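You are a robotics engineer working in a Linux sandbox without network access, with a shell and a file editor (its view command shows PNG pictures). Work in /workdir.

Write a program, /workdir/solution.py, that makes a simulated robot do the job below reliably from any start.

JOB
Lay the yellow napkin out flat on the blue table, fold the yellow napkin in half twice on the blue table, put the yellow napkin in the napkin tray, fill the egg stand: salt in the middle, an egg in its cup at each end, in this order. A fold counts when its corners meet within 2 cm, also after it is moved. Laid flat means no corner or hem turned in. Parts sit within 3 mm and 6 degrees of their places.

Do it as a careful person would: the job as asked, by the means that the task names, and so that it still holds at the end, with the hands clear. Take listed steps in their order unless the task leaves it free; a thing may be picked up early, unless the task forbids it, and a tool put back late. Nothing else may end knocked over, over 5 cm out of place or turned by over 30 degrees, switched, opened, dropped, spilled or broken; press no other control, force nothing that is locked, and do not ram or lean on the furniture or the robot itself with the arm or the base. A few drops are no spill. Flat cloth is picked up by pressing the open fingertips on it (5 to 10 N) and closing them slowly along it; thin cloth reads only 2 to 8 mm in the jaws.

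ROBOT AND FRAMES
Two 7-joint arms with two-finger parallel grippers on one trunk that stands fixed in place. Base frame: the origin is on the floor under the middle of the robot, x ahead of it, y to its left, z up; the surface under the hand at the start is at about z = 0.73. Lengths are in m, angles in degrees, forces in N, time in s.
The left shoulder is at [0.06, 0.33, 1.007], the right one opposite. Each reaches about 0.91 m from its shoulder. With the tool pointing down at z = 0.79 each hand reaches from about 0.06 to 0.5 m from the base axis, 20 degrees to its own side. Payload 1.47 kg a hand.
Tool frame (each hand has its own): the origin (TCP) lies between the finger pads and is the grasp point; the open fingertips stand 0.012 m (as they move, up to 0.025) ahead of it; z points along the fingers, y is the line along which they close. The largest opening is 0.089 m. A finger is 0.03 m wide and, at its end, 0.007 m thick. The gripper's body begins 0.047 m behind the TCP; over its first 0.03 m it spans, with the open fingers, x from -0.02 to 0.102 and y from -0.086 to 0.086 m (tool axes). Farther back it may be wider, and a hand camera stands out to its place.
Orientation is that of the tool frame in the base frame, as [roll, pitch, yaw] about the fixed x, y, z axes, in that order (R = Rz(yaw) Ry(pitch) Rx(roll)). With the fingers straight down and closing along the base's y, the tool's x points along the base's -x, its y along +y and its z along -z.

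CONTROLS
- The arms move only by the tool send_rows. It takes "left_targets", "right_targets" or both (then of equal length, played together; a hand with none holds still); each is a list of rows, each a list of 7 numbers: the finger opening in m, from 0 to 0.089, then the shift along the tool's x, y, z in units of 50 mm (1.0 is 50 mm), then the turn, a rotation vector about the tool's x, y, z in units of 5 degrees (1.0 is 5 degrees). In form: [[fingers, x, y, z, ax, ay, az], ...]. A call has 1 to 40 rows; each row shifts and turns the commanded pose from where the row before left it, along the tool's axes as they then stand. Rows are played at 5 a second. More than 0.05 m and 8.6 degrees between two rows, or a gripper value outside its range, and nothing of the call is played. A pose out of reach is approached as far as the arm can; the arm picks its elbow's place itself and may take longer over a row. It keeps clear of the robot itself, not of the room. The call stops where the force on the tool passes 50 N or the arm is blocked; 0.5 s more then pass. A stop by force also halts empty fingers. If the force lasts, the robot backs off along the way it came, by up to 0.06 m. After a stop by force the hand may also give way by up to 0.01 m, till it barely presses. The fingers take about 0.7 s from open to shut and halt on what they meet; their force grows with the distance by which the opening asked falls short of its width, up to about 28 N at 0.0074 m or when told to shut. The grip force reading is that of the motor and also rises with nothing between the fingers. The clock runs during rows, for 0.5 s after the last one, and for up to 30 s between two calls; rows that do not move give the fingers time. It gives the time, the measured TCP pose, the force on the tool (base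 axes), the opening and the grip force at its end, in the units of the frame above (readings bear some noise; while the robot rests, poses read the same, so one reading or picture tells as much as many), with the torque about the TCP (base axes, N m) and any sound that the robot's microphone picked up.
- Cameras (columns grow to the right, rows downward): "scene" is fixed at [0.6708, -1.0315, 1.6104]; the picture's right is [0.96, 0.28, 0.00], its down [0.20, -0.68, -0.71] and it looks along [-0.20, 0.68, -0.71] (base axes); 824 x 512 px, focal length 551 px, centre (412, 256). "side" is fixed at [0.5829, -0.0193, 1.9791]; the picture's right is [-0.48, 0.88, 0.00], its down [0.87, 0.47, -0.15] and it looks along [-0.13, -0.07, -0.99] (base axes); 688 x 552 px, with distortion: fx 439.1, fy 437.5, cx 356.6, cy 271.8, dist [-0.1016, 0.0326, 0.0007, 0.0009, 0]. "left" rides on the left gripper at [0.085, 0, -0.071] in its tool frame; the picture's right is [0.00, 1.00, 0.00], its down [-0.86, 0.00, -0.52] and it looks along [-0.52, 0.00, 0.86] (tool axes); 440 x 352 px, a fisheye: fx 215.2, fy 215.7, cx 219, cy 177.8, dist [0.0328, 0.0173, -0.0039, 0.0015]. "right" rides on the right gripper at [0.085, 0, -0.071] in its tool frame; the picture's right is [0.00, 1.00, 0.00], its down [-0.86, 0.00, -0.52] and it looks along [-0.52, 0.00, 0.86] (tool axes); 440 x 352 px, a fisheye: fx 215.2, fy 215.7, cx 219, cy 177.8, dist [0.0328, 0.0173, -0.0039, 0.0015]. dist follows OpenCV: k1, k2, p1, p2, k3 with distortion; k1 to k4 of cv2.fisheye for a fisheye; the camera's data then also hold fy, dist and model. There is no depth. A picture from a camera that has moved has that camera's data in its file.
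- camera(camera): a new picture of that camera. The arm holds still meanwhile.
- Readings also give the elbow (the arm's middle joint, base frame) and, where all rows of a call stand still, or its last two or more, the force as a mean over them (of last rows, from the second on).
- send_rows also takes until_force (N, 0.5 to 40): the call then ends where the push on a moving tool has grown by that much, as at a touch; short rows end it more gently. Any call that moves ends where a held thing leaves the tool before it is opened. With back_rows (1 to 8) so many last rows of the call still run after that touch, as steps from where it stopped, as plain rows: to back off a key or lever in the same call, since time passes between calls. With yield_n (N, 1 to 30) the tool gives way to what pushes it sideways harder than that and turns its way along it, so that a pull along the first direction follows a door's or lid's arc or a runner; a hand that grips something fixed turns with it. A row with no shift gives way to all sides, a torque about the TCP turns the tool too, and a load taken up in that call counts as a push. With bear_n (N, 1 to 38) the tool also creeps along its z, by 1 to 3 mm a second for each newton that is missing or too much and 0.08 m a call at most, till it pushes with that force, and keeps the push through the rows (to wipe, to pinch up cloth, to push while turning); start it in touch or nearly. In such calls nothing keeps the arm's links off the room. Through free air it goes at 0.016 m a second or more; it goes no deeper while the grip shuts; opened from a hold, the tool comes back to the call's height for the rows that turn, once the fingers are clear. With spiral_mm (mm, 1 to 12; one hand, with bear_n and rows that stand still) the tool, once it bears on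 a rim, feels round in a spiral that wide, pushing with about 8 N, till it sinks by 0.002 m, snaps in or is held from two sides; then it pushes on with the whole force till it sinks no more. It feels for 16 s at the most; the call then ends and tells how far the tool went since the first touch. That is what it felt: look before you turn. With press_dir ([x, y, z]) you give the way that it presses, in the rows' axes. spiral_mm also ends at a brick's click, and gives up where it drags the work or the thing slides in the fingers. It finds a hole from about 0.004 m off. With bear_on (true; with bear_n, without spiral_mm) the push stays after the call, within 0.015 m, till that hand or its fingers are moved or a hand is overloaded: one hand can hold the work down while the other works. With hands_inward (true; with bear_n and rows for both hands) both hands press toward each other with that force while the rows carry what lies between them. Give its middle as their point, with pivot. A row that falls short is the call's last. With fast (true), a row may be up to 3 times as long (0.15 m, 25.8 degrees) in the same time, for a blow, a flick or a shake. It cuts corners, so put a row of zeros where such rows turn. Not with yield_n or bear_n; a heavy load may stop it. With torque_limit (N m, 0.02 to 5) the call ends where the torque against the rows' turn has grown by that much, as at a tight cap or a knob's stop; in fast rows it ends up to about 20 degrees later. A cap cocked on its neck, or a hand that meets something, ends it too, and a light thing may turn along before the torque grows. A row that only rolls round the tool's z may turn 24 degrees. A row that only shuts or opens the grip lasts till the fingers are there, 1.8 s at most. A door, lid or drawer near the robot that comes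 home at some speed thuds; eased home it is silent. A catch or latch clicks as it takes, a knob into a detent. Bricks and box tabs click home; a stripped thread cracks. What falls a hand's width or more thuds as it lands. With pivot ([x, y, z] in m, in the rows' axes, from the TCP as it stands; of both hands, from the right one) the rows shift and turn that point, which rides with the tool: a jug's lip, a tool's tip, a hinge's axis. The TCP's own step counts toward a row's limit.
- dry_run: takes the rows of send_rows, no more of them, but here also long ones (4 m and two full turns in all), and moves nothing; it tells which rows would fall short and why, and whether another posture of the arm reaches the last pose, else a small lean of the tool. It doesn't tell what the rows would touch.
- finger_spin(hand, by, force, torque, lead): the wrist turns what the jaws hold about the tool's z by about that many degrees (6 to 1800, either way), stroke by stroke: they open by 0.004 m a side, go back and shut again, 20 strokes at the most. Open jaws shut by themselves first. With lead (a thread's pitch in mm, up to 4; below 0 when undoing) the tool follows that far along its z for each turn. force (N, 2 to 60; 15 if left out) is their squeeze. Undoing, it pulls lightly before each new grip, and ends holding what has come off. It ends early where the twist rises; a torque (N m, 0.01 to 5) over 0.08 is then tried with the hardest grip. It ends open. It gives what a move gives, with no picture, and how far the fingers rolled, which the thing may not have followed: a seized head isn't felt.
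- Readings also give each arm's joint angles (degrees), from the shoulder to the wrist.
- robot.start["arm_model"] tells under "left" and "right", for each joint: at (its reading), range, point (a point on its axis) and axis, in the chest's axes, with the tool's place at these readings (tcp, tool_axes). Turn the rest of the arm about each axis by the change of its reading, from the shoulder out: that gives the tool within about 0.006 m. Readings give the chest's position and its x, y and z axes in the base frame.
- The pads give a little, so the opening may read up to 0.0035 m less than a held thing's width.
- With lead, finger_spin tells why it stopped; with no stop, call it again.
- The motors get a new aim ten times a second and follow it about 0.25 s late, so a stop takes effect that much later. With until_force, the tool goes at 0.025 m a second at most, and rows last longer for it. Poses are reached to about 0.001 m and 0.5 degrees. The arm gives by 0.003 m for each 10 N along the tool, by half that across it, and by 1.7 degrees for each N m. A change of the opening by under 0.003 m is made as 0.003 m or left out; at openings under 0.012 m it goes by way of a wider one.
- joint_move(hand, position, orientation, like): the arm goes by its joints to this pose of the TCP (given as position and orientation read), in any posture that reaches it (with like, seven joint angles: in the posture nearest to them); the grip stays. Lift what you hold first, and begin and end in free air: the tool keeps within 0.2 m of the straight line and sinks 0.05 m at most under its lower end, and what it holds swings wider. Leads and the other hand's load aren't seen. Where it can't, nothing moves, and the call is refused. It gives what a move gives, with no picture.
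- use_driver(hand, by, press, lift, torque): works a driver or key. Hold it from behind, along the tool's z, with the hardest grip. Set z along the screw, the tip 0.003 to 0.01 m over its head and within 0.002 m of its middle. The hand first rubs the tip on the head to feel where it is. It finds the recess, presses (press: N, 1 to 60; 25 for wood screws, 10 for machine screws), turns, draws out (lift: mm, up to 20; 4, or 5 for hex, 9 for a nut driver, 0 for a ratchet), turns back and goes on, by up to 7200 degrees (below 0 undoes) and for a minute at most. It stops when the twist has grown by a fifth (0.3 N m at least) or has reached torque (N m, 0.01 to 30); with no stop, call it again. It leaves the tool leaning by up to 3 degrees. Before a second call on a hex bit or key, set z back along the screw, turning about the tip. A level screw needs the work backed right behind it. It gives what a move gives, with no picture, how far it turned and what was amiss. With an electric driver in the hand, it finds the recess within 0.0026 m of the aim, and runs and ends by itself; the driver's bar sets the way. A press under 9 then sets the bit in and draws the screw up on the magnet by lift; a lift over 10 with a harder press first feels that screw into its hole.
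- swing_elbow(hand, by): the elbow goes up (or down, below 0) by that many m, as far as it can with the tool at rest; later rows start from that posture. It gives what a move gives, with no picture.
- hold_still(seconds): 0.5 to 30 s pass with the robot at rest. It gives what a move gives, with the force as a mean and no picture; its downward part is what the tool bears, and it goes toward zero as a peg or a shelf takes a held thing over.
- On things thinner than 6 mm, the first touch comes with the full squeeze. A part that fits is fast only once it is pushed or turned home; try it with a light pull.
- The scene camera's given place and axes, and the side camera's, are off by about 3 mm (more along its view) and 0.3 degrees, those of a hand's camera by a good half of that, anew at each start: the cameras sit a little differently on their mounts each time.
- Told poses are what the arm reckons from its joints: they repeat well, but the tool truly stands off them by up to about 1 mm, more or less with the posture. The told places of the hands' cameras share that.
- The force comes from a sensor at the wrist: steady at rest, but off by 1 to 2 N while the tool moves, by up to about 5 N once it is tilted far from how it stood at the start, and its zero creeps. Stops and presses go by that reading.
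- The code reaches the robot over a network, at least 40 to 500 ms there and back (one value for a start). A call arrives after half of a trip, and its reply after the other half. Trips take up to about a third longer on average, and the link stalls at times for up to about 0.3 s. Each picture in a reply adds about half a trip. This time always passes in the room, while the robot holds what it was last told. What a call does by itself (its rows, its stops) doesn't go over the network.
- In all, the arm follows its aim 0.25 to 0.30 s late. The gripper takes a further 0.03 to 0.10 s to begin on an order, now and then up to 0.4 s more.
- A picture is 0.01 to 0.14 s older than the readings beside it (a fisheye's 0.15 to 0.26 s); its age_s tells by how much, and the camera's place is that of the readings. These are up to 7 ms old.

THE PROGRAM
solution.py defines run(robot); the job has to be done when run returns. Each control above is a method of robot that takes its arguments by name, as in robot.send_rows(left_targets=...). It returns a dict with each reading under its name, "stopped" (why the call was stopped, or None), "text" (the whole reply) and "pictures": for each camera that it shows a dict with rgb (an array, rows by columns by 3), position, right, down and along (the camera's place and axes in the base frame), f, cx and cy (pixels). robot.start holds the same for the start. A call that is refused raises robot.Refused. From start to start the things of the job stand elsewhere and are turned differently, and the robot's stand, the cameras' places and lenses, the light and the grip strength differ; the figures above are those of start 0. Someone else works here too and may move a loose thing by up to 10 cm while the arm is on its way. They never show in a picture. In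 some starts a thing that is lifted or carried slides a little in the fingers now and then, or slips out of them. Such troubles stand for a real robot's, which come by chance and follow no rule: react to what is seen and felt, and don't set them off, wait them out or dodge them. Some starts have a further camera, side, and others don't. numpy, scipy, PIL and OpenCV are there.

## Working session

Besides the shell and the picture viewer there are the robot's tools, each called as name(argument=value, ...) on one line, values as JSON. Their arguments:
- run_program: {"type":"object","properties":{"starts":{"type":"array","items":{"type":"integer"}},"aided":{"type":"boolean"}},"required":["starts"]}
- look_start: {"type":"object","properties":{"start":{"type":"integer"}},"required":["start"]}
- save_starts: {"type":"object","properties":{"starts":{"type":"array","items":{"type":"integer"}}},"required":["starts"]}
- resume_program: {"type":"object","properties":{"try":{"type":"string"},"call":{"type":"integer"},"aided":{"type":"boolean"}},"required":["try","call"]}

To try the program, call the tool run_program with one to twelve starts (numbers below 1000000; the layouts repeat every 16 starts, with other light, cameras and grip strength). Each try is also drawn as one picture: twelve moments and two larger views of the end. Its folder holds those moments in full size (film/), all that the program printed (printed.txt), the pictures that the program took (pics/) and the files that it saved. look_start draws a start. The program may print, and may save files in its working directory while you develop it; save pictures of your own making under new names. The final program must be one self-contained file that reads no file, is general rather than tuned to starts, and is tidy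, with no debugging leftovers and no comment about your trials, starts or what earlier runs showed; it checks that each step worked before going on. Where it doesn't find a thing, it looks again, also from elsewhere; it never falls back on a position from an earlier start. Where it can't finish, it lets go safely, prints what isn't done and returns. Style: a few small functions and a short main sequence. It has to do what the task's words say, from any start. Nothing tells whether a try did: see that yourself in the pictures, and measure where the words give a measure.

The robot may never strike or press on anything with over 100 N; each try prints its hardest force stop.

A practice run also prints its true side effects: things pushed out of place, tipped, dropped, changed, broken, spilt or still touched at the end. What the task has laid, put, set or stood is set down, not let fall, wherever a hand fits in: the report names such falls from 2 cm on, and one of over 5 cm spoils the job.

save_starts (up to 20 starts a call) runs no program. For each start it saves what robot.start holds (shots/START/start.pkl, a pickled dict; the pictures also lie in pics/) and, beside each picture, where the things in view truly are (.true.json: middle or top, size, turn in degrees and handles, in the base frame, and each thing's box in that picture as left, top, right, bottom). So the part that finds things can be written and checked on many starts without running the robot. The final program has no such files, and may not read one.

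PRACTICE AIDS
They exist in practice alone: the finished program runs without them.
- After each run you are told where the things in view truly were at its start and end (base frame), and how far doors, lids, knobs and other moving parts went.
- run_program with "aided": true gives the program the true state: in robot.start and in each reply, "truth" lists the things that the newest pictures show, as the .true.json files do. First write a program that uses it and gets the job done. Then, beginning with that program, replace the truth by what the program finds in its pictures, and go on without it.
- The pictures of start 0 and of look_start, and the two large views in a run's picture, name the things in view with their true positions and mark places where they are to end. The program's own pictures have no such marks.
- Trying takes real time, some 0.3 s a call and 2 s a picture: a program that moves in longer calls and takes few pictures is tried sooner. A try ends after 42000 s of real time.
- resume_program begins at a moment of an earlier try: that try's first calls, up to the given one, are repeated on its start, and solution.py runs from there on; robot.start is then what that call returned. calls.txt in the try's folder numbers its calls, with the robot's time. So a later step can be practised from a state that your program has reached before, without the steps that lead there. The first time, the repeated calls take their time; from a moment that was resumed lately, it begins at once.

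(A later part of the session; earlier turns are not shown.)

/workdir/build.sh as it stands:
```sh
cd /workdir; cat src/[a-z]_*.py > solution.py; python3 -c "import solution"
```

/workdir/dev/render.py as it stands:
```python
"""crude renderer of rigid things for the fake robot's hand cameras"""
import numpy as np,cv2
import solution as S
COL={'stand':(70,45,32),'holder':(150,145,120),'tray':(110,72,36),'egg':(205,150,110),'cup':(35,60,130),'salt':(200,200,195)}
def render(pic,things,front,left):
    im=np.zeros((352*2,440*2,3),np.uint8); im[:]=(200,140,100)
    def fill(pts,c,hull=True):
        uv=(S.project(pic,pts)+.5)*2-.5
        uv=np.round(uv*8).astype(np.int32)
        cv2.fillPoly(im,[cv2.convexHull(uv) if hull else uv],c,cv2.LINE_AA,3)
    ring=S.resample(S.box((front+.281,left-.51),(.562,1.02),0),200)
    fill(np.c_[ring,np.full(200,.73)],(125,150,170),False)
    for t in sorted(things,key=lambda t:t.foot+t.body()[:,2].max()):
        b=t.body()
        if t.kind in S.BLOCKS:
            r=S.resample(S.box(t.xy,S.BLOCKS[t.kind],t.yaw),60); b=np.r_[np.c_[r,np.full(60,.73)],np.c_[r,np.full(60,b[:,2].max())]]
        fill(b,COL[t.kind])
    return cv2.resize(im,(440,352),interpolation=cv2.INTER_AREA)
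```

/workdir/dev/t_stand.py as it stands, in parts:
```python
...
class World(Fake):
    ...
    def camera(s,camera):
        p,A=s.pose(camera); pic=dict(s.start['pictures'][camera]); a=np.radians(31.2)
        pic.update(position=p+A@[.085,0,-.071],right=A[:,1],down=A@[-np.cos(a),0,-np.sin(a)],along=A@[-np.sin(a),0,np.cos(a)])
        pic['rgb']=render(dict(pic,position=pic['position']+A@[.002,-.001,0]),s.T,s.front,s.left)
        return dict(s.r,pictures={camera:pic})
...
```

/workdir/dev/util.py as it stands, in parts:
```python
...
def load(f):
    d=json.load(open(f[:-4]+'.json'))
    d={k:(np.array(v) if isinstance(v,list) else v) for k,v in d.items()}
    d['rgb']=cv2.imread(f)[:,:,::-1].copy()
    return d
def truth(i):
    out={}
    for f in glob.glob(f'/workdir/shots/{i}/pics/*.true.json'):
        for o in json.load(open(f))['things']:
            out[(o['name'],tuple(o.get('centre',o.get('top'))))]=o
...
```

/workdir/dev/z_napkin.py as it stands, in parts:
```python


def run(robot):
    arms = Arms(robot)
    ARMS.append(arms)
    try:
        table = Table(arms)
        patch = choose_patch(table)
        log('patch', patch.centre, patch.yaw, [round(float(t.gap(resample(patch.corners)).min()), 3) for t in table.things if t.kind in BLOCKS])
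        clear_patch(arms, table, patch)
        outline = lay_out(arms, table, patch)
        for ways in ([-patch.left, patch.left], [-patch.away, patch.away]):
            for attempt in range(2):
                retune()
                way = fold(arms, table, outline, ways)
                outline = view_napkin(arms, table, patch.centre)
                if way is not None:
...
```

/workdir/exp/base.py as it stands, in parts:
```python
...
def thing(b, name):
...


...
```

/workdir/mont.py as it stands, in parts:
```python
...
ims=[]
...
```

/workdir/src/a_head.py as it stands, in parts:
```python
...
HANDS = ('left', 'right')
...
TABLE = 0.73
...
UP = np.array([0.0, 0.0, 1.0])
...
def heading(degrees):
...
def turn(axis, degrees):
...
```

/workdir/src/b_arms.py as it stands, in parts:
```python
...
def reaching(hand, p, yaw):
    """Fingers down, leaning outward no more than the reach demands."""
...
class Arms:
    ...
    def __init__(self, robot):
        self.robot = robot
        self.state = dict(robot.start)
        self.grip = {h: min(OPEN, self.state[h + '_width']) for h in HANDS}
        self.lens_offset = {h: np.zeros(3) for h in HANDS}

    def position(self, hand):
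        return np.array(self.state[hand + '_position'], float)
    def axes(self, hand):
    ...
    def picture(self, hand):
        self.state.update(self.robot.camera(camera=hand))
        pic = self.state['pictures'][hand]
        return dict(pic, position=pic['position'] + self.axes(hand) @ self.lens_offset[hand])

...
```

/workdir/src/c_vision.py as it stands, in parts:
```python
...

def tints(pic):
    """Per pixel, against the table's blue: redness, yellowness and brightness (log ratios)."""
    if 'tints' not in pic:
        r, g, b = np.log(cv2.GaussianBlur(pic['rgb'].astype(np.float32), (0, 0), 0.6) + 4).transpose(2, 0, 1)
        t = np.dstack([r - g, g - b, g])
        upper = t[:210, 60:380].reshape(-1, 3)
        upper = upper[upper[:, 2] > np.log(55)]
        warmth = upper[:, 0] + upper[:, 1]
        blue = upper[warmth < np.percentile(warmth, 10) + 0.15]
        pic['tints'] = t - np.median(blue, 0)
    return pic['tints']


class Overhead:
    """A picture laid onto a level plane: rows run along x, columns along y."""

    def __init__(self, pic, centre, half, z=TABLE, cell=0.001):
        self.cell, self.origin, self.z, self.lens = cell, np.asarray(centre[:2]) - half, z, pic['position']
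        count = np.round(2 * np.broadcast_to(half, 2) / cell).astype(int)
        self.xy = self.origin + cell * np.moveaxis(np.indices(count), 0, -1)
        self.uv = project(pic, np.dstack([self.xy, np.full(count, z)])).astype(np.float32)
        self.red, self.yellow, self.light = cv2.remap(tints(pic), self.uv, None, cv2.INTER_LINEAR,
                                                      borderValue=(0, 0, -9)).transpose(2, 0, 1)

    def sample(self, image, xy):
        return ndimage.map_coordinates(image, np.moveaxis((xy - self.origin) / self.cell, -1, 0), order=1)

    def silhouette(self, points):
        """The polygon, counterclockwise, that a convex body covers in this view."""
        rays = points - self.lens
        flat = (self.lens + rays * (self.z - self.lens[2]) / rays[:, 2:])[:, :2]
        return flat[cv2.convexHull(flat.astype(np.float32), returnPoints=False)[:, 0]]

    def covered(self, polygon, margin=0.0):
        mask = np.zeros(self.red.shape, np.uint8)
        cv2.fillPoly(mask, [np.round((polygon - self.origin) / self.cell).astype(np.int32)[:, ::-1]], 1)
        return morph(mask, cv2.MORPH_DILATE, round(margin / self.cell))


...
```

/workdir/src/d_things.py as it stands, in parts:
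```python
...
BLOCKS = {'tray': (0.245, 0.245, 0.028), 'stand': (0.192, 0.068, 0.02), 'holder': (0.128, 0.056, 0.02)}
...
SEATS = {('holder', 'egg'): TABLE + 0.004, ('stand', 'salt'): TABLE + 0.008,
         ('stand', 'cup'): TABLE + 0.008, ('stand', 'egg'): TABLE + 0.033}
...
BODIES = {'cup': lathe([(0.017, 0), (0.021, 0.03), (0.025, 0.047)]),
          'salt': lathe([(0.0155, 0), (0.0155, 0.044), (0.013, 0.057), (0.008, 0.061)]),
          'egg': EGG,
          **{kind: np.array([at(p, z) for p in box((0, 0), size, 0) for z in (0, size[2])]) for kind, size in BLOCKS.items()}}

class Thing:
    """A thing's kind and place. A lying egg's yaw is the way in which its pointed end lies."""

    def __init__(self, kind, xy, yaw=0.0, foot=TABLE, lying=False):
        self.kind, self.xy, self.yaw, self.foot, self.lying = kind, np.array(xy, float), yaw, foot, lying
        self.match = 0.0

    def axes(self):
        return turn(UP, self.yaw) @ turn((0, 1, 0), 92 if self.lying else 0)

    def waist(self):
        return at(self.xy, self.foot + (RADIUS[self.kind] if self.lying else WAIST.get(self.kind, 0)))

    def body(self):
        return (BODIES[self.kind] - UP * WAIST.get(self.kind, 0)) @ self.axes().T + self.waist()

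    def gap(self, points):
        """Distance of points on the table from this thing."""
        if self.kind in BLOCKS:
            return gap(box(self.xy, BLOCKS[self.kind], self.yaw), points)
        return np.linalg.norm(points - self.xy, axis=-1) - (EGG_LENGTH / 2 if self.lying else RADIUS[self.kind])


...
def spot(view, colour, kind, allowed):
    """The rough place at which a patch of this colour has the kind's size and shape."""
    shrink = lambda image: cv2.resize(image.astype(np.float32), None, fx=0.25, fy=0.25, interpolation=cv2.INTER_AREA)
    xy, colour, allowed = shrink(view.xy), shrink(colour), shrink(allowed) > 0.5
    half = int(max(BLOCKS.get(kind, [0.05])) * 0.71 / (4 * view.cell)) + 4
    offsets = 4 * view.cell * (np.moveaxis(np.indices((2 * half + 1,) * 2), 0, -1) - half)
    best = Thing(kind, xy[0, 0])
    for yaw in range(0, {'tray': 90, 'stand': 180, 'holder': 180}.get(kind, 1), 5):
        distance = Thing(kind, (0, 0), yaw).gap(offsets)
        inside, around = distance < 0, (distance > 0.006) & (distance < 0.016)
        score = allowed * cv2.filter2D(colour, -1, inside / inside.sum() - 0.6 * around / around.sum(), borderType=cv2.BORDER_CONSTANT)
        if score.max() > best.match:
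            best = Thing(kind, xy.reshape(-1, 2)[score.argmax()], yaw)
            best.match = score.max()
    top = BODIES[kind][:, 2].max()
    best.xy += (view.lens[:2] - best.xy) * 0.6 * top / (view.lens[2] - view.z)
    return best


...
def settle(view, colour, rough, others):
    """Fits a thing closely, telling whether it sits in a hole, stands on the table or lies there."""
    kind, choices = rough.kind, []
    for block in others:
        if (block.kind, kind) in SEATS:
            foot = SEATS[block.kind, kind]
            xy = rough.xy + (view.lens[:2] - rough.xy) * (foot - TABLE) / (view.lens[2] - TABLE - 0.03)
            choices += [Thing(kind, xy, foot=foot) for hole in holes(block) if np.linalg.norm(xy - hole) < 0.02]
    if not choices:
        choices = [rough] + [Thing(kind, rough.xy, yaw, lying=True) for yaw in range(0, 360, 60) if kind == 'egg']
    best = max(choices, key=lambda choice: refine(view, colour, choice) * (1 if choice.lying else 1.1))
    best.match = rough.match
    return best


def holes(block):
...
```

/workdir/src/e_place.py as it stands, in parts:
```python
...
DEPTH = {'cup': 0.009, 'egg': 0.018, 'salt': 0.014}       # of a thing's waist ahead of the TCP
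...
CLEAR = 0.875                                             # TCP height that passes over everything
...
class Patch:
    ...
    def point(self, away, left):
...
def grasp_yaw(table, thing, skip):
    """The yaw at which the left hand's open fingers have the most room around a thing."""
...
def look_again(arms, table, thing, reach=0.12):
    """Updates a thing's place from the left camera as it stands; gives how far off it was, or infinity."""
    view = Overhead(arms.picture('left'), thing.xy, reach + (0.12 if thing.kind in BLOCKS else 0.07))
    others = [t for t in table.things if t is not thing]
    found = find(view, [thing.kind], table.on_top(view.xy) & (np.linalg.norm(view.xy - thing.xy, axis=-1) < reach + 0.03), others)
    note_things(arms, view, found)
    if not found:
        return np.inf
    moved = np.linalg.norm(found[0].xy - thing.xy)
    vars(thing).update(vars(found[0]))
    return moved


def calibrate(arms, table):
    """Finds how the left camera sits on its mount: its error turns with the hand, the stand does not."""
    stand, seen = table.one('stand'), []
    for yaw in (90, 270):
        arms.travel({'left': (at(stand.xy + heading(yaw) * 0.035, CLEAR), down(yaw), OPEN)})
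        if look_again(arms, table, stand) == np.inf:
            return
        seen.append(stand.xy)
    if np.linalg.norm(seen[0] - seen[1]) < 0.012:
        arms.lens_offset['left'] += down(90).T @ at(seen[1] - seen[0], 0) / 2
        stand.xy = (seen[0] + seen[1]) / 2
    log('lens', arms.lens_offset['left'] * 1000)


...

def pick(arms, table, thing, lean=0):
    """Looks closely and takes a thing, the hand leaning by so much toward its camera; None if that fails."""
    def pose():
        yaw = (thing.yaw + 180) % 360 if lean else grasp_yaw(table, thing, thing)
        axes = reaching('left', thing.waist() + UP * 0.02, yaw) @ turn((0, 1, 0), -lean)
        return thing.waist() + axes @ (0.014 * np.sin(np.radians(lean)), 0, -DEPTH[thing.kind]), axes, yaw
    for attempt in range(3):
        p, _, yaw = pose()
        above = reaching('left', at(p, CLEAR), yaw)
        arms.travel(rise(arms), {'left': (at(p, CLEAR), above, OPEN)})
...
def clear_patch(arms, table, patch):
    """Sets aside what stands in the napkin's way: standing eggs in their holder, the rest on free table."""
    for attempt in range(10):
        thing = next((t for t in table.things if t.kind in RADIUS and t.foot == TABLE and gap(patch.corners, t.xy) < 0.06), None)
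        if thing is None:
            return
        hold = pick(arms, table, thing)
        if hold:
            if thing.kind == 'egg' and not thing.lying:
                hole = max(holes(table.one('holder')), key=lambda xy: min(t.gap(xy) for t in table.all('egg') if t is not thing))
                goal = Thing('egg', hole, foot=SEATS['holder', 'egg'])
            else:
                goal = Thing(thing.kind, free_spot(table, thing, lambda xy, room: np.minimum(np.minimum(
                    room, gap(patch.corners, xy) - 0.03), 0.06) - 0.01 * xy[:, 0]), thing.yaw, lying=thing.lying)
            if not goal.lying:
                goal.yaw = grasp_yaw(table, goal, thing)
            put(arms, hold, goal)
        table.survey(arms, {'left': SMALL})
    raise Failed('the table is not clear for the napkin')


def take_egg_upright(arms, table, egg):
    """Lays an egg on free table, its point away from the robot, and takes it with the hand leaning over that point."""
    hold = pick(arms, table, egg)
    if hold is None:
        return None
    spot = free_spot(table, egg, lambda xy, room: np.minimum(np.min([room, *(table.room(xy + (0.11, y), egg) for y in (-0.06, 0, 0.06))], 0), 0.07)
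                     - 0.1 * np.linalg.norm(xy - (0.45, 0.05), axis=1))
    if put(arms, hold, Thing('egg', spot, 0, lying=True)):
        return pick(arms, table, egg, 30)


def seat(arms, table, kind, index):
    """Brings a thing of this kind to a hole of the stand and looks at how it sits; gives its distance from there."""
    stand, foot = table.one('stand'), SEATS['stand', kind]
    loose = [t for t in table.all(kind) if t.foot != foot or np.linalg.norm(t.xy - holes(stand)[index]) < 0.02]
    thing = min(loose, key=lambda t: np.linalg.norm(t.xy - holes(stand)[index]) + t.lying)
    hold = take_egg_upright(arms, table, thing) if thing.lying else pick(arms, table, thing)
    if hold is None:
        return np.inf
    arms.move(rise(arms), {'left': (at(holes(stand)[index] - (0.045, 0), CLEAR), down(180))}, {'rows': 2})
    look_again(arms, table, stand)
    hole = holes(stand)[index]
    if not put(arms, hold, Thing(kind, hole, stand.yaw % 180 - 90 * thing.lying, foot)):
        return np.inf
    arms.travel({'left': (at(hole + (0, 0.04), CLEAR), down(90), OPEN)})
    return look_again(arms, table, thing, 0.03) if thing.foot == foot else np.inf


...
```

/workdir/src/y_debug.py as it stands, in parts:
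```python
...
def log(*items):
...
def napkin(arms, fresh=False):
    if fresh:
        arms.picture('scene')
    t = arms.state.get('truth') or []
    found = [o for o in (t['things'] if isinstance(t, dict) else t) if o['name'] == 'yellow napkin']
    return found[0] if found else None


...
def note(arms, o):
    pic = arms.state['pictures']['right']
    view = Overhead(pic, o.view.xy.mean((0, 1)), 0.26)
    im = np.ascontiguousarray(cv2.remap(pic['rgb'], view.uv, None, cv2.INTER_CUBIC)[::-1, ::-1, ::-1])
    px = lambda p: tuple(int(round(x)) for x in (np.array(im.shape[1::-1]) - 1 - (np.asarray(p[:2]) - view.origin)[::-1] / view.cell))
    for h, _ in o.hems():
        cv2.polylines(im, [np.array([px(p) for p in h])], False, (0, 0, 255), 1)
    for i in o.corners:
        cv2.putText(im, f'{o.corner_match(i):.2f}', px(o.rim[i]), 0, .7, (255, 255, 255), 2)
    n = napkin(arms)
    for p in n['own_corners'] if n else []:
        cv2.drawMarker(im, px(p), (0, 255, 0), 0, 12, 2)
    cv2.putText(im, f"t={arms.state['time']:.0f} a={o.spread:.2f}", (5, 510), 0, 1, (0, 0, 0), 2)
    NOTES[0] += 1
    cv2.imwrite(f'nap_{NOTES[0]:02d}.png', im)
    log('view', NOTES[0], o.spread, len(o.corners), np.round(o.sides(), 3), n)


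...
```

View /workdir/v/m.jpg

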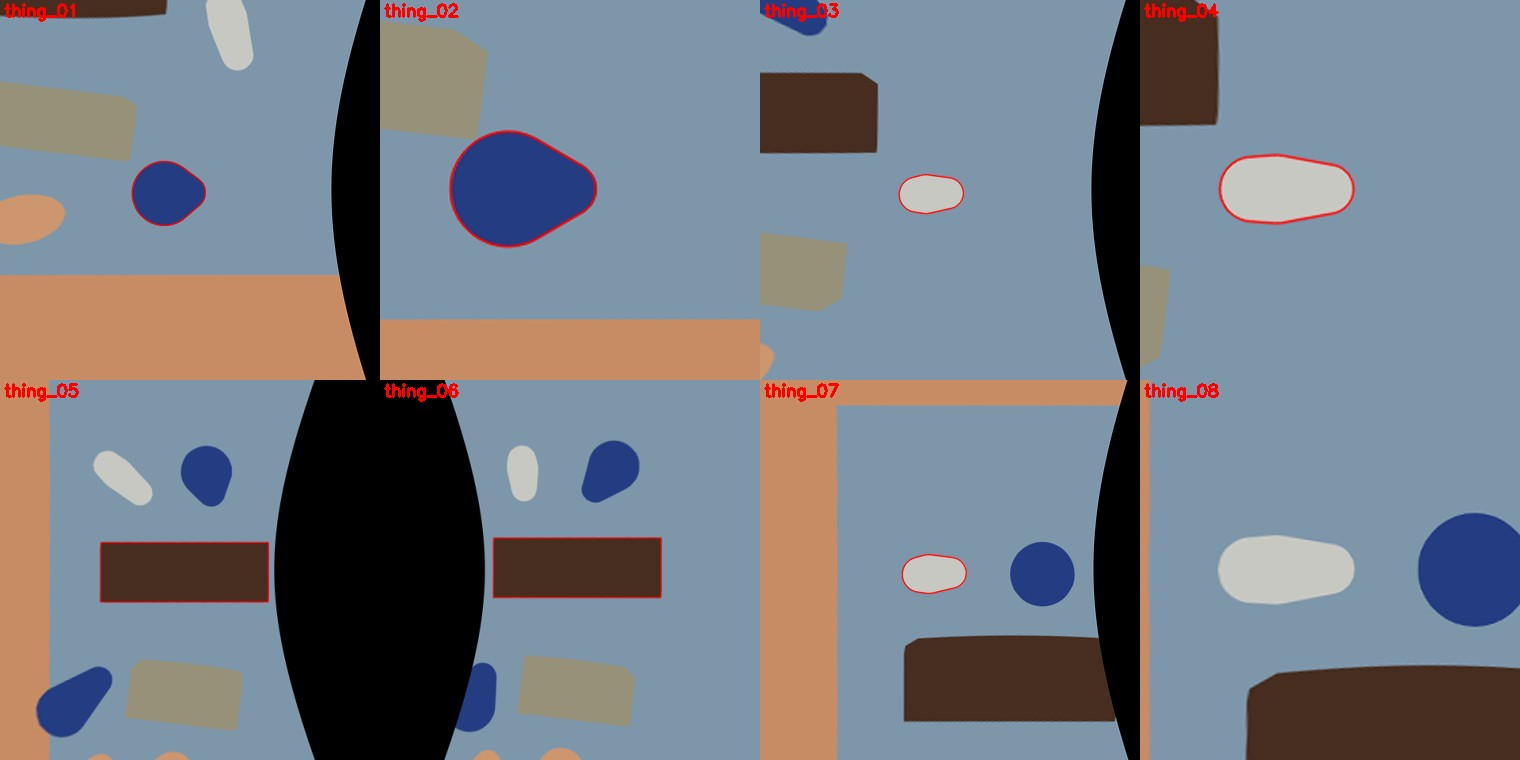

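```bash
cd /workdir && python3 - <<'E'
p='src/d_things.py'; s=open(p).read()
s=s.replace("""    top = BODIES[kind][:, 2].max()
    best.xy += (view.lens[:2] - best.xy) * 0.6 * top / (view.lens[2] - view.z)
    return best
""","""    return best
""")
s=s.replace('''"""The rough place at which a patch of this colour has the kind's size and shape."""''','''"""The place in the view at which a patch of this colour has the kind's size and shape."""''')
a=s.index("    kind, choices = rough.kind, []"); b=s.index("    best = max(choices, key=lambda choice: refine")
s=s[:a]+"""    def standing_on(foot):
        return rough.xy + (view.lens[:2] - rough.xy) * (foot + bulk(kind) - view.z) / (view.lens[2] - view.z)
    kind, xy = rough.kind, standing_on_table = rough.kind, None
""".split("    kind, xy")[0]+"""    kind = rough.kind
    seats = [(hole, SEATS[block.kind, kind]) for block in others if (block.kind, kind) in SEATS for hole in holes(block)]
    choices = [Thing(kind, standing_on(foot), foot=foot) for hole, foot in seats if np.linalg.norm(standing_on(foot) - hole) < 0.02]
    if not choices:
        choices = [Thing(kind, standing_on(TABLE), rough.yaw)]
        choices += [Thing(kind, standing_on(TABLE - 0.012), yaw, lying=True) for yaw in range(0, 360, 60) if kind == 'egg']
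"""+s[b:]
s=s.replace("""class Thing:
""","""def bulk(kind):
    \"\"\"The height over its foot at which a thing's image is centred.\"\"\"
    return 0.6 * BODIES[kind][:, 2].max()


class Thing:
""")
open(p,'w').write(s)
p='src/e_place.py'; s=open(p).read()
s=s.replace("reach + (0.12 if thing.kind in BLOCKS else 0.07))","reach + (0.12 if thing.kind in BLOCKS else 0.07), thing.foot + bulk(thing.kind))")
s=s.replace("heading(yaw) * 0.035, CLEAR)","heading(yaw) * 0.022, CLEAR)")
open(p,'w').write(s)
E
sh build.sh && python3 dev/t_stand.py 5 && python3 dev/t_stand.py 12 8; cd dev; python3 t_things.py | cut -c1-200
```

```text
  11.4 picked cup 0.050 8.000 [0.0, 0.0, 0.008]
  17.4 put cup None [0.0, 0.0, -0.012] [0.0, 0.0, 0.0] 0.050
  29.8 picked salt 0.031 8.000 [0.0, 0.0, 0.008]
  35.6 put salt None [0.0, 0.0, -0.012] [0.0, 0.0, 0.0] 0.031
  48.0 lens [2.1672, -1.1006, 0.0]
  52.4 SEAT salt 0 inf 
  58.0 SEAT salt 0 inf 
  63.6 SEAT salt 0 inf 
  69.2 SEAT salt 0 inf 
  71.2     fill_stand(arms, table)     ~~~~~~~~~~^^^^^^^^^^^^^   File "/workdir/solution.py", line 663, in fill_stand     raise Failed(f'the {kind} is not in its place in
let go cup [0.665  0.1916] 0.73 [ 0. -0.  1.]
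let go salt [0.665  0.2817] 0.73 [ 0. -0.  1.]
10.12857437133789 stand [0.565 0.22 ]
  92.0 put cup None [0.0, 0.0, -0.012] [0.0, 0.0, 0.0] 0.050
  95.2 SEAT cup 2 0.000 no stand in truth
 103.4 picked egg 0.042 8.000 [0.0, 0.0, 0.008]
 113.8 put egg None [0.0, 0.0, -0.012] [0.0, 0.0, 0.0] 0.042
 117.0 SEAT egg 1 0.000 no stand in truth
 125.4 picked egg 0.042 8.000 [0.0, 0.0, 0.008]
 135.8 put egg None [0.0, 0.0, -0.012] [0.0, 0.0, 0.0] 0.042
 139.0 SEAT egg 2 0.000 no stand in truth
let go cup [0.6249 0.312 ] 0.73 [-0. -0.  1.]
let go salt [0.7147 0.2703] 0.738 [ 0. -0.  1.]
let go cup [0.7145 0.2064] 0.738 [0. 0. 1.]
let go cup [0.7146 0.3345] 0.738 [-0. -0.  1.]
let go egg [0.7147 0.2059] 0.763 [ 0. -0.  1.]
let go egg [0.714  0.3344] 0.763 [-0. -0.  1.]
12.229538679122925 stand [0.715 0.27 ]
0 [-2.  7.]  st(-0,3,-0d)m1.0 ho(-0,2,0d)m1.0 eg(-0,1)m1.0 eg(-0,2)m1.0 cu(1,2)m0.9 cu(-0,2)m0.8 sa(1,1)m0.9 tr(-2,3,0d)m0.8 2.4s
1 [-6.  5.]  st(3,1,-1d)m0.9 ho(2,2,0d)m1.0 eg(3,2)m1.0 egL136(3,-1)m0.8 cu(3,1)m0.9 cu(3,1)m0.9 sa(4,-0)m0.8 tr(-0,-7,-1d)m0.8 2.2s
2 [-8.  1.]  st(1,-1,-0d)m0.9 ho(0,-1,0d)m1.0 eg(-0,-1)m0.9 eg(0,-2)m0.8 cu(-1,-2)m0.9 cu(1,-1)m0.9 sa(-0,-1)m0.8 tr(4,-3,1d)m0.7 2.3s
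3 [0. 0.]  st(2,-3,0d)m0.9 ho(2,-3,-0d)m0.9 eg(2,-2)m1.0 eg(3,-3)m1.0 cu(2,-1)m0.8 cu(-3,1)m0.8 sa(4,-1)m0.8 tr(4,7,0d)m0.7 2.4s
4 [-12.   5.]  st(-0,2,0d)m0.9 ho(0,2,0d)m1.0 eg(0,1)m1.0 eg(0,3)m1.0 cu(-3,4)m0.9 cu(-1,1)m0.8 sa(-1,2)m0.8 tr(5,-3,0d)m0.5 2.7s
5 [0. 0.]  st(1,-0,-0d)m1.0 ho(0,-0,0d)m1.0 eg(0,1)m1.0 egL197(4,1)m1.0 cu(0,1)m1.0 cu(0,1)m0.9 sa(-1,-0)m0.9 tr(4,1,-0d)m0.9 2.2s
6 [-12.   1.]  st(-0,-3,0d)m0.9 ho(-0,-2,-0d)m1.0 eg(0,-1)m1.0 eg(-1,-1)m1.0 cu(-3,0)m0.9 cu(0,-3)m0.8 sa(-2,-2)m0.9 tr(-1,-5,0d)m0.8 2.3s
7 [-10.   5.]  st(2,1,1d)m0.9 ho(-1,1,-0d)m1.0 eg(-1,-1)m1.0 eg(-1,1)m0.8 cu(0,3)m0.9 cu(-1,0)m0.8 sa(0,1)m0.8 tr(5,-3,0d)m0.8 2.5s
8 [0. 0.]  st(4,-2,-0d)m1.0 ho(-1,-2,-0d)m1.0 eg(1,-3)m1.0 eg(-1,-3)m1.0 cu(2,-2)m0.9 cu(-1,-4)m0.9 sa(-1,-2)m0.9 tr(2,-2,0d)m0.8 2.5s
9 [0. 0.]  st(2,-0,0d)m0.9 ho(0,0,0d)m1.0 eg(1,0)m1.0 eg(0,-1)m1.0 cu(1,-0)m0.9 cu(-0,-1)m0.9 sa(1,-3)m0.8 tr(1,-2,-0d)m0.7 2.0s
10 [-8.  1.]  st(-4,-1,-1d)m1.0 ho(-1,-2,0d)m1.0 eg(-0,-2)m1.0 eg(-1,0)m0.9 cu(1,-1)m0.9 cu(-1,-1)m0.8 sa(0,-2)m0.9 tr(3,-4,1d)m0.8 2.1s
11 [0. 0.]  st(4,-1,0d)m0.9 ho(2,-1,-0d)m0.9 eg(2,-1)m1.0 eg(2,-2)m1.0 cu(2,-1)m0.8 cu(2,0)m0.8 sa(4,-2)m0.8 tr(0,-5,0d)m0.7 2.6s
12 [-14.   1.]  st(1,-2,-1d)m0.9 ho(-0,-1,-0d)m0.9 eg(-1,-1)m1.0 eg(0,-1)m1.0 cu(-1,-1)m0.8 cu(-2,-3)m0.8 sa(-0,-2)m0.8 tr(9,6,-0d)m0.7 2.6s
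13 [0. 0.]  st(1,2,0d)m0.9 ho(-1,2,0d)m1.0 eg(-1,2)m1.0 eg(-1,1)m1.0 cu(-1,3)m0.9 cu(-0,3)m0.8 sa(-2,4)m0.8 tr(6,-5,-0d)m0.6 1.9s
14 [-8.  3.]  st(3,-1,0d)m0.9 ho(2,-1,-0d)m1.0 eg(1,-0)m1.0 eg(1,-1)m1.0 cu(1,-2)m0.9 cu(0,-1)m0.8 sa(2,-0)m0.9 tr(1,-3,0d)m0.7 2.0s
15 [-8.  3.]  st(2,-1,0d)m0.8 ho(1,1,0d)m1.0 eg(1,-0)m1.0 eg(2,0)m1.0 cu(2,-1)m0.8 cu(-3,-0)m0.8 sa(-1,2)m0.8 tr(2,-2,0d)m0.7 2.5s
```

```bash
cd /workdir && python3 dev/t_stand.py 5 1 >/dev/null; cut -c1-150 /tmp/fk/log.txt | sed -n 9,16p; python3 - <<'E'
import sys; sys.path[:0]=['/workdir','/workdir/dev']
import solution as S,numpy as np
print(S.bulk('salt'))
E
python3 mont.py v/m.jpg 4 300 /tmp/fk/thing_0[478].png
```

```text
  45.2 seen 5 stand [0.5639, 0.2222] 0.730  90 1.000 err [-1.1, 2.2]
  48.0 seen 6 stand [0.5661, 0.2179] 0.730  90 1.000 err [1.1, -2.1]
  48.0 lens [2.1672, -1.1006, 0.0]
  51.2 seen 7 salt [0.665, 0.2817] 0.730  4 0.906 err [175.0, 228.7]
  52.4 SEAT salt 0 inf 
  56.8 seen 9 salt [0.6651, 0.2817] 0.730  2 0.907 err [175.1, 228.7]
  58.0 SEAT salt 0 inf 
  62.4 seen 11 salt [0.6651, 0.2817] 0.730  2 0.907 err [175.1, 228.7]
0.0366
```

View /workdir/v/m.jpg

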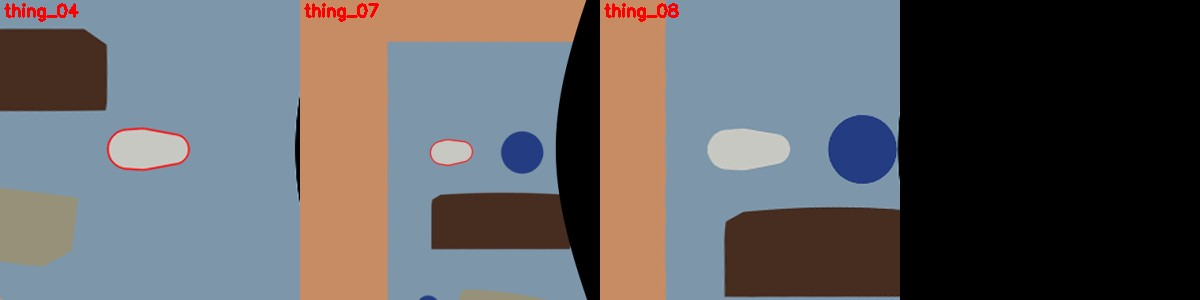

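```bash
cd /workdir && python3 - <<'E'
import sys,glob; sys.path[:0]=['/workdir','/workdir/dev']
import numpy as np,cv2,util
def ref(pic):
    r, g, b = np.log(cv2.GaussianBlur(pic['rgb'].astype(np.float32), (0, 0), 0.6) + 4).transpose(2, 0, 1)
    t = np.dstack([r - g, g - b, g]); upper = t[:210, 60:380].reshape(-1, 3)
    upper = upper[upper[:, 2] > np.log(55)]; warmth = upper[:, 0] + upper[:, 1]
    return np.median(upper[warmth < np.percentile(warmth, 10) + 0.15],0)
for s in (0,3,5,9):
  for h in ('left','right'):
    fs=sorted(glob.glob(f'runs/007_start{s}/pics/*_{h}.png'))[:9]
    print(s,h,' | '.join('%.2f:%.2f %.2f %.2f'%(util.load(f)['position'][2],*ref(util.load(f))) for f in fs))
E
```

```text
0 left 1.14:-0.15 -0.08 5.14 | 1.15:-0.15 -0.09 5.07 | 1.13:-0.15 -0.09 5.07 | 0.95:-0.14 -0.08 5.08 | 0.95:-0.14 -0.08 5.15 | 0.83:-0.15 -0.08 4.98 | 0.85:-0.15 -0.08 5.06 | 0.82:-0.15 -0.08 4.88 | 0.85:-0.15 -0.08 4.99
0 right 1.15:-0.19 -0.12 5.13 | 1.13:-0.19 -0.12 4.99 | 1.15:-0.18 -0.12 5.05 | 0.83:-0.18 -0.11 4.94 | 0.85:-0.18 -0.11 4.91 | 1.15:-0.18 -0.12 5.03 | 0.83:-0.18 -0.12 5.13 | 0.85:-0.18 -0.12 5.19 | 1.15:-0.19 -0.12 4.99
3 left 1.13:0.00 -0.01 5.00 | 1.15:0.00 -0.01 4.97 | 1.13:0.00 -0.01 4.91 | 0.95:0.01 -0.01 5.09 | 0.95:0.01 -0.01 5.04 | 0.81:0.00 -0.01 4.64 | 0.81:0.00 -0.01 4.71 | 0.79:0.01 0.00 4.61 | 0.83:0.01 -0.00 4.97
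3 right 1.14:-0.17 -0.10 5.01 | 1.13:-0.16 -0.10 5.05 | 1.15:-0.17 -0.10 4.87 | 0.83:-0.17 -0.09 4.85 | 0.85:-0.16 -0.09 4.89 | 1.15:-0.17 -0.09 4.97 | 0.83:-0.16 -0.09 4.99 | 0.85:-0.16 -0.09 5.01 | 1.15:-0.17 -0.10 4.95
5 left 1.15:-0.11 -0.06 4.76 | 1.15:-0.12 -0.06 4.79 | 1.13:-0.11 -0.06 4.86 | 0.95:-0.11 -0.06 4.81 | 0.95:-0.11 -0.06 4.75 | 0.83:-0.11 -0.05 4.70 | 0.84:-0.11 -0.05 4.71 | 0.83:-0.11 -0.05 4.83 | 0.85:-0.11 -0.05 4.82
5 right 1.11:-0.13 -0.07 4.87 | 1.13:-0.13 -0.07 4.91 | 1.15:-0.13 -0.06 4.79 | 1.15:-0.13 -0.06 4.79 | 1.15:-0.13 -0.06 4.84 | 0.83:-0.12 -0.06 4.66 | 0.85:-0.12 -0.06 4.71 | 1.15:-0.13 -0.06 4.93 | 0.83:-0.12 -0.03 4.49
9 left 1.08:-0.17 -0.11 4.69 | 1.15:-0.17 -0.11 4.79 | 1.13:-0.17 -0.11 4.81 | 0.95:-0.17 -0.11 4.87 | 0.95:-0.17 -0.11 4.90 | 0.83:-0.17 -0.11 4.77 | 0.85:-0.17 -0.11 4.81 | 0.83:-0.16 -0.08 4.38 | 0.85:-0.16 -0.09 4.43
9 right 1.09:-0.20 -0.12 4.97 | 1.13:-0.20 -0.12 4.93 | 1.15:-0.19 -0.11 4.82 | 1.15:-0.19 -0.12 4.76 | 0.83:-0.20 -0.12 4.71 | 0.85:-0.20 -0.12 4.74 | 0.83:-0.19 -0.11 4.65 | 1.15:-0.19 -0.11 4.80 | 0.83:-0.20 -0.13 4.92
```

```bash
cd /workdir && python3 - <<'E'
p='src/c_vision.py'; s=open(p).read()
a=s.index('def tints'); b=s.index('class Overhead')
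s=s[:a]+'''def log_colours(pic):
    r, g, b = np.log(cv2.GaussianBlur(pic['rgb'].astype(np.float32), (0, 0), 0.6) + 4).transpose(2, 0, 1)
    return np.dstack([r - g, g - b, g])


def table_hue(pic):
    """Redness and yellowness of the table, the bluest wide surface in a picture from well above it."""
    upper = log_colours(pic)[:210, 60:380].reshape(-1, 3)
    upper = upper[upper[:, 2] > np.log(55), :2]
    return np.median(upper[upper.sum(1) < np.percentile(upper.sum(1), 10) + 0.15], 0)


def tints(pic):
    """Per pixel, against the table's blue: redness, yellowness and brightness (log ratios)."""
    colours = log_colours(pic)
    upper = colours[:210, 60:380].reshape(-1, 3)
    off = np.abs(upper[:, :2] - pic['hue']).sum(1) + (upper[:, 2] < np.log(55))
    return colours - np.r_[pic['hue'], np.median(upper[off <= max(0.08, np.percentile(off, 3)), 2])].astype(np.float32)


'''+s[b:]
open(p,'w').write(s)
p='src/b_arms.py'; s=open(p).read()
s=s.replace("""        return dict(pic, position=pic['position'] + self.axes(hand) @ self.lens_offset[hand])""","""        return dict(pic, position=pic['position'] + self.axes(hand) @ self.lens_offset[hand],
                    hue=self.hue.setdefault(hand, table_hue(pic)))""")
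s=s.replace("""        self.lens_offset = {h: np.zeros(3) for h in HANDS}
""","""        self.lens_offset = {h: np.zeros(3) for h in HANDS}
        self.hue = {}
""")
open(p,'w').write(s)
p='src/y_debug.py'; s=open(p).read()
s=s.replace("pic = arms.state['pictures']['right']\n","pic = dict(arms.state['pictures']['right'], hue=arms.hue['right'])\n")
s=s.replace("""        arms.picture('scene')""","""        arms.state.update(arms.robot.camera(camera='scene'))""")
open(p,'w').write(s)
p='dev/util.py'; s=open(p).read()
s=s.replace("""    d['rgb']=cv2.imread(f)[:,:,::-1].copy()
""","""    d['rgb']=cv2.imread(f)[:,:,::-1].copy()
    if f.endswith(('left.png','right.png')):
        import os,sys; sys.path.insert(0,'/workdir'); import solution
        first=sorted(glob.glob(os.path.dirname(f)+'/*_'+f.split('_')[-1]))[:2][-1]
        d['hue']=solution.table_hue(dict(rgb=cv2.imread(first)[:,:,::-1]))
""")
open(p,'w').write(s)
E
sh build.sh && python3 dev/t_stand.py 5 14 && python3 dev/t_stand.py 1 3; cd dev; python3 t_things.py | cut -c1-200 | head -6
```

```text
  78.6 picked cup 0.050 8.000 [0.0, 0.0, 0.008]
  89.2 put cup None [0.0, 0.0, -0.012] [0.0, 0.0, 0.0] 0.050
  92.4 SEAT cup 1 0.000 
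 100.2 picked cup 0.050 8.000 [0.0, 0.0, 0.008]
 110.8 put cup None [0.0, 0.0, -0.012] [0.0, 0.0, 0.0] 0.050
 114.0 SEAT cup 2 0.000 
 122.2 picked egg 0.042 8.000 [0.0, 0.0, 0.008]
 132.6 put egg None [0.0, 0.0, -0.012] [0.0, 0.0, 0.0] 0.042
 135.8 SEAT egg 1 0.000 
 144.2 picked egg 0.042 8.000 [0.0, 0.0, 0.008]
 151.0 put egg None [0.0, 0.0, -0.012] [0.0, 0.0, 0.0] 0.042
 162.0 picked egg 0.042 8.000 [0.0, 0.0, 0.008]
 171.4 put egg None [0.0, 0.0, -0.012] [0.0, 0.0, 0.0] 0.042
 175.6 SEAT egg 2 0.000 
let go cup [0.665  0.1916] 0.73 [ 0. -0.  1.]
let go salt [0.665  0.2817] 0.73 [ 0. -0.  1.]
let go salt [0.5645 0.22  ] 0.738 [-0.  0.  1.]
let go cup [0.5646 0.1562] 0.738 [-0.  0.  1.]
let go cup [0.564  0.2845] 0.738 [ 0. -0.  1.]
let go egg [0.5649 0.1558] 0.763 [ 0. -0.  1.]
let go egg [ 0.4539 -0.0061] 0.73 [ 1.    0.01 -0.03]
let go egg [0.5645 0.2843] 0.7629 [-0.  0.  1.]
15.935127258300781 stand [0.565 0.22 ]
 165.2 put egg None [0.0, 0.0, -0.012] [0.0, 0.0, 0.0] 0.042
 169.4 SEAT egg 2 inf shaker[-31,-139]z0.73t0
 175.0     table.survey(arms, {'left': [kind] * SMALL.count(kind)})     ~~~~~~~~~~~~^^^^^^^^^^^^^^^^^^^^^^^^^^^^^^^^^^^^^^^^^^^^   File "/workdir/solution.py", line 461, 
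let go salt [0.5151 0.0715] 0.73 [ 0. -0.  1.]
let go salt [0.6646 0.1699] 0.738 [-0.  0.  1.]
let go cup [0.6643 0.1061] 0.738 [0. 0. 1.]
let go cup [0.6646 0.2339] 0.738 [0. 0. 1.]
let go egg [0.6643 0.1054] 0.763 [0. 0. 1.]
let go egg [0.4398 0.04  ] 0.7212 [-0.01  0.73  0.68]
let go egg [0.6696 0.2344] 0.73 [-1.   -0.   -0.03]
13.398396730422974 stand [0.665 0.17 ]
0 [-2.  7.]  st(-0,3,-0d)m1.0 ho(-0,2,0d)m1.0 eg(-0,1)m1.0 eg(-0,2)m1.0 cu(1,2)m0.9 cu(-0,2)m0.8 sa(1,1)m0.9 tr(-2,3,0d)m0.8 2.2s
1 [-6.  5.]  st(3,1,-1d)m0.9 ho(2,2,0d)m1.0 eg(3,2)m1.0 egL136(3,-1)m0.8 cu(3,1)m0.9 cu(3,1)m0.9 sa(4,-0)m0.8 tr(-0,-7,-1d)m0.8 2.4s
2 [-8.  1.]  st(1,-1,-0d)m0.9 ho(0,-1,0d)m1.0 eg(-0,-1)m0.9 eg(0,-2)m0.8 cu(-1,-2)m0.9 cu(1,-1)m0.9 sa(-0,-1)m0.8 tr(4,-3,1d)m0.7 2.7s
3 [0. 0.]  st(2,-3,0d)m0.9 ho(2,-3,-0d)m0.9 eg(2,-2)m1.0 eg(3,-3)m1.0 cu(2,-1)m0.8 cu(-3,0)m0.8 sa(4,-1)m0.9 tr(4,7,0d)m0.7 3.3s
4 [-12.   5.]  st(-0,2,0d)m0.9 ho(0,2,0d)m1.0 eg(0,1)m1.0 eg(0,3)m1.0 cu(-3,4)m0.9 cu(-1,1)m0.8 sa(-1,2)m0.8 tr(5,-3,0d)m0.5 3.5s
5 [0. 0.]  st(1,-0,-0d)m1.0 ho(0,-0,0d)m1.0 eg(0,1)m1.0 egL197(4,1)m1.0 cu(0,1)m1.0 cu(0,1)m0.9 sa(-1,-0)m0.9 tr(4,1,-0d)m0.9 2.5s
```

```bash
cd /workdir && python3 - <<'E'
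p='src/e_place.py'; s=open(p).read()
s=s.replace("""        yaw = (thing.yaw + 180) % 360 if lean else grasp_yaw(table, thing, thing)
        axes = reaching('left', thing.waist() + UP * 0.02, yaw) @ turn((0, 1, 0), -lean)
        return thing.waist() + axes @ (0.014 * np.sin(np.radians(lean)), 0, -DEPTH[thing.kind]), axes, yaw
""","""        leaning = to_right and thing.lying
        yaw = (thing.yaw + 180) % 360 if leaning else grasp_yaw(table, thing, thing)
        axes = reaching('left', thing.waist() + UP * 0.02, yaw) @ turn((0, 1, 0), -30 * leaning)
        return thing.waist() + axes @ (0.007 * leaning, 0, -DEPTH[thing.kind]), axes, yaw
""")
s=s.replace("def pick(arms, table, thing, lean=0):","def pick(arms, table, thing, to_right=False):")
s=s.replace('"""Looks closely and takes a thing, the hand leaning by so much toward its camera; None if that fails."""','"""Looks closely and takes a thing; None if that fails. An egg that is to be righted is taken leaning over its point."""')
s=s.replace('''def take_egg_upright(arms, table, egg):
    """Lays an egg on free table, its point away from the robot, and takes it with the hand leaning over that point."""
    hold = pick(arms, table, egg)
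    if hold is None:
        return None
''','''def regrasp(arms, table, hold):
    """Lays a lying egg on free table, its point away from the robot, and takes it so that it can be righted."""
    egg = hold.thing
''')
s=s.replace("return pick(arms, table, egg, 30)","return pick(arms, table, egg, to_right=True)")
s=s.replace("""    hold = take_egg_upright(arms, table, thing) if thing.lying else pick(arms, table, thing)
""","""    hold = pick(arms, table, thing)
    if hold and thing.lying:
        hold = regrasp(arms, table, hold)
""")
open(p,'w').write(s)
E
sh build.sh && python3 dev/t_stand.py 5 2 && python3 dev/t_stand.py 1 3; grep -E "seen.*egg" /tmp/fk/log.txt | cut -c1-100
```

```text
 171.4 put egg None [0.0, 0.0, -0.012] [0.0, 0.0, 0.0] 0.042
 175.6 SEAT egg 2 0.000 
let go cup [0.665  0.1916] 0.73 [ 0. -0.  1.]
let go salt [0.665  0.2817] 0.73 [ 0. -0.  1.]
let go salt [0.5645 0.22  ] 0.738 [-0.  0.  1.]
let go cup [0.5646 0.1562] 0.738 [-0.  0.  1.]
let go cup [0.564  0.2845] 0.738 [ 0. -0.  1.]
let go egg [0.5649 0.1558] 0.763 [ 0. -0.  1.]
let go egg [ 0.4539 -0.0061] 0.73 [ 1.    0.01 -0.03]
let go egg [0.5645 0.2843] 0.7629 [-0.  0.  1.]
16.333523750305176 stand [0.565 0.22 ]
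 136.6 put egg None [0.0, 0.0, -0.012] [0.0, 0.0, 0.0] 0.042
 139.8 SEAT egg 2 inf shaker[-31,-139]z0.73t0
 145.4     table.survey(arms, {'left': [kind] * SMALL.count(kind)})     ~~~~~~~~~~~~^^^^^^^^^^^^^^^^^^^^^^^^^^^^^^^^^^^^^^^^^^^^   File "/workdir/solution.py", line 461, 
let go salt [0.5151 0.0715] 0.73 [ 0. -0.  1.]
let go salt [0.6646 0.1699] 0.738 [-0.  0.  1.]
let go cup [0.6643 0.1061] 0.738 [0. 0. 1.]
let go cup [0.6646 0.2339] 0.738 [0. 0. 1.]
let go egg [0.6643 0.1054] 0.763 [0. 0. 1.]
let go egg [0.6689 0.2394] 0.73 [-0.73 -0.68 -0.03]
10.775629043579102 stand [0.665 0.17 ]
  97.0 seen 17 egg [0.4531, 0.145] 0.734  -1 0.955 err [0.1, 0.0]
  98.2 seen 18 egg [0.4531, 0.1452] 0.734  1 0.930 err [0.1, 0.2]
 116.8 seen 20 egg [0.6643, 0.1054] 0.763  2 0.922 err [211.3, -39.6]
 119.0 seen 21 egg [0.3784, 0.2904] 0.730  2 0.755 err [-0.6, -1.6]
 120.2 seen 22 egg [0.375, 0.287] 0.730  2 0.706 err [-4.0, -5.0]
```

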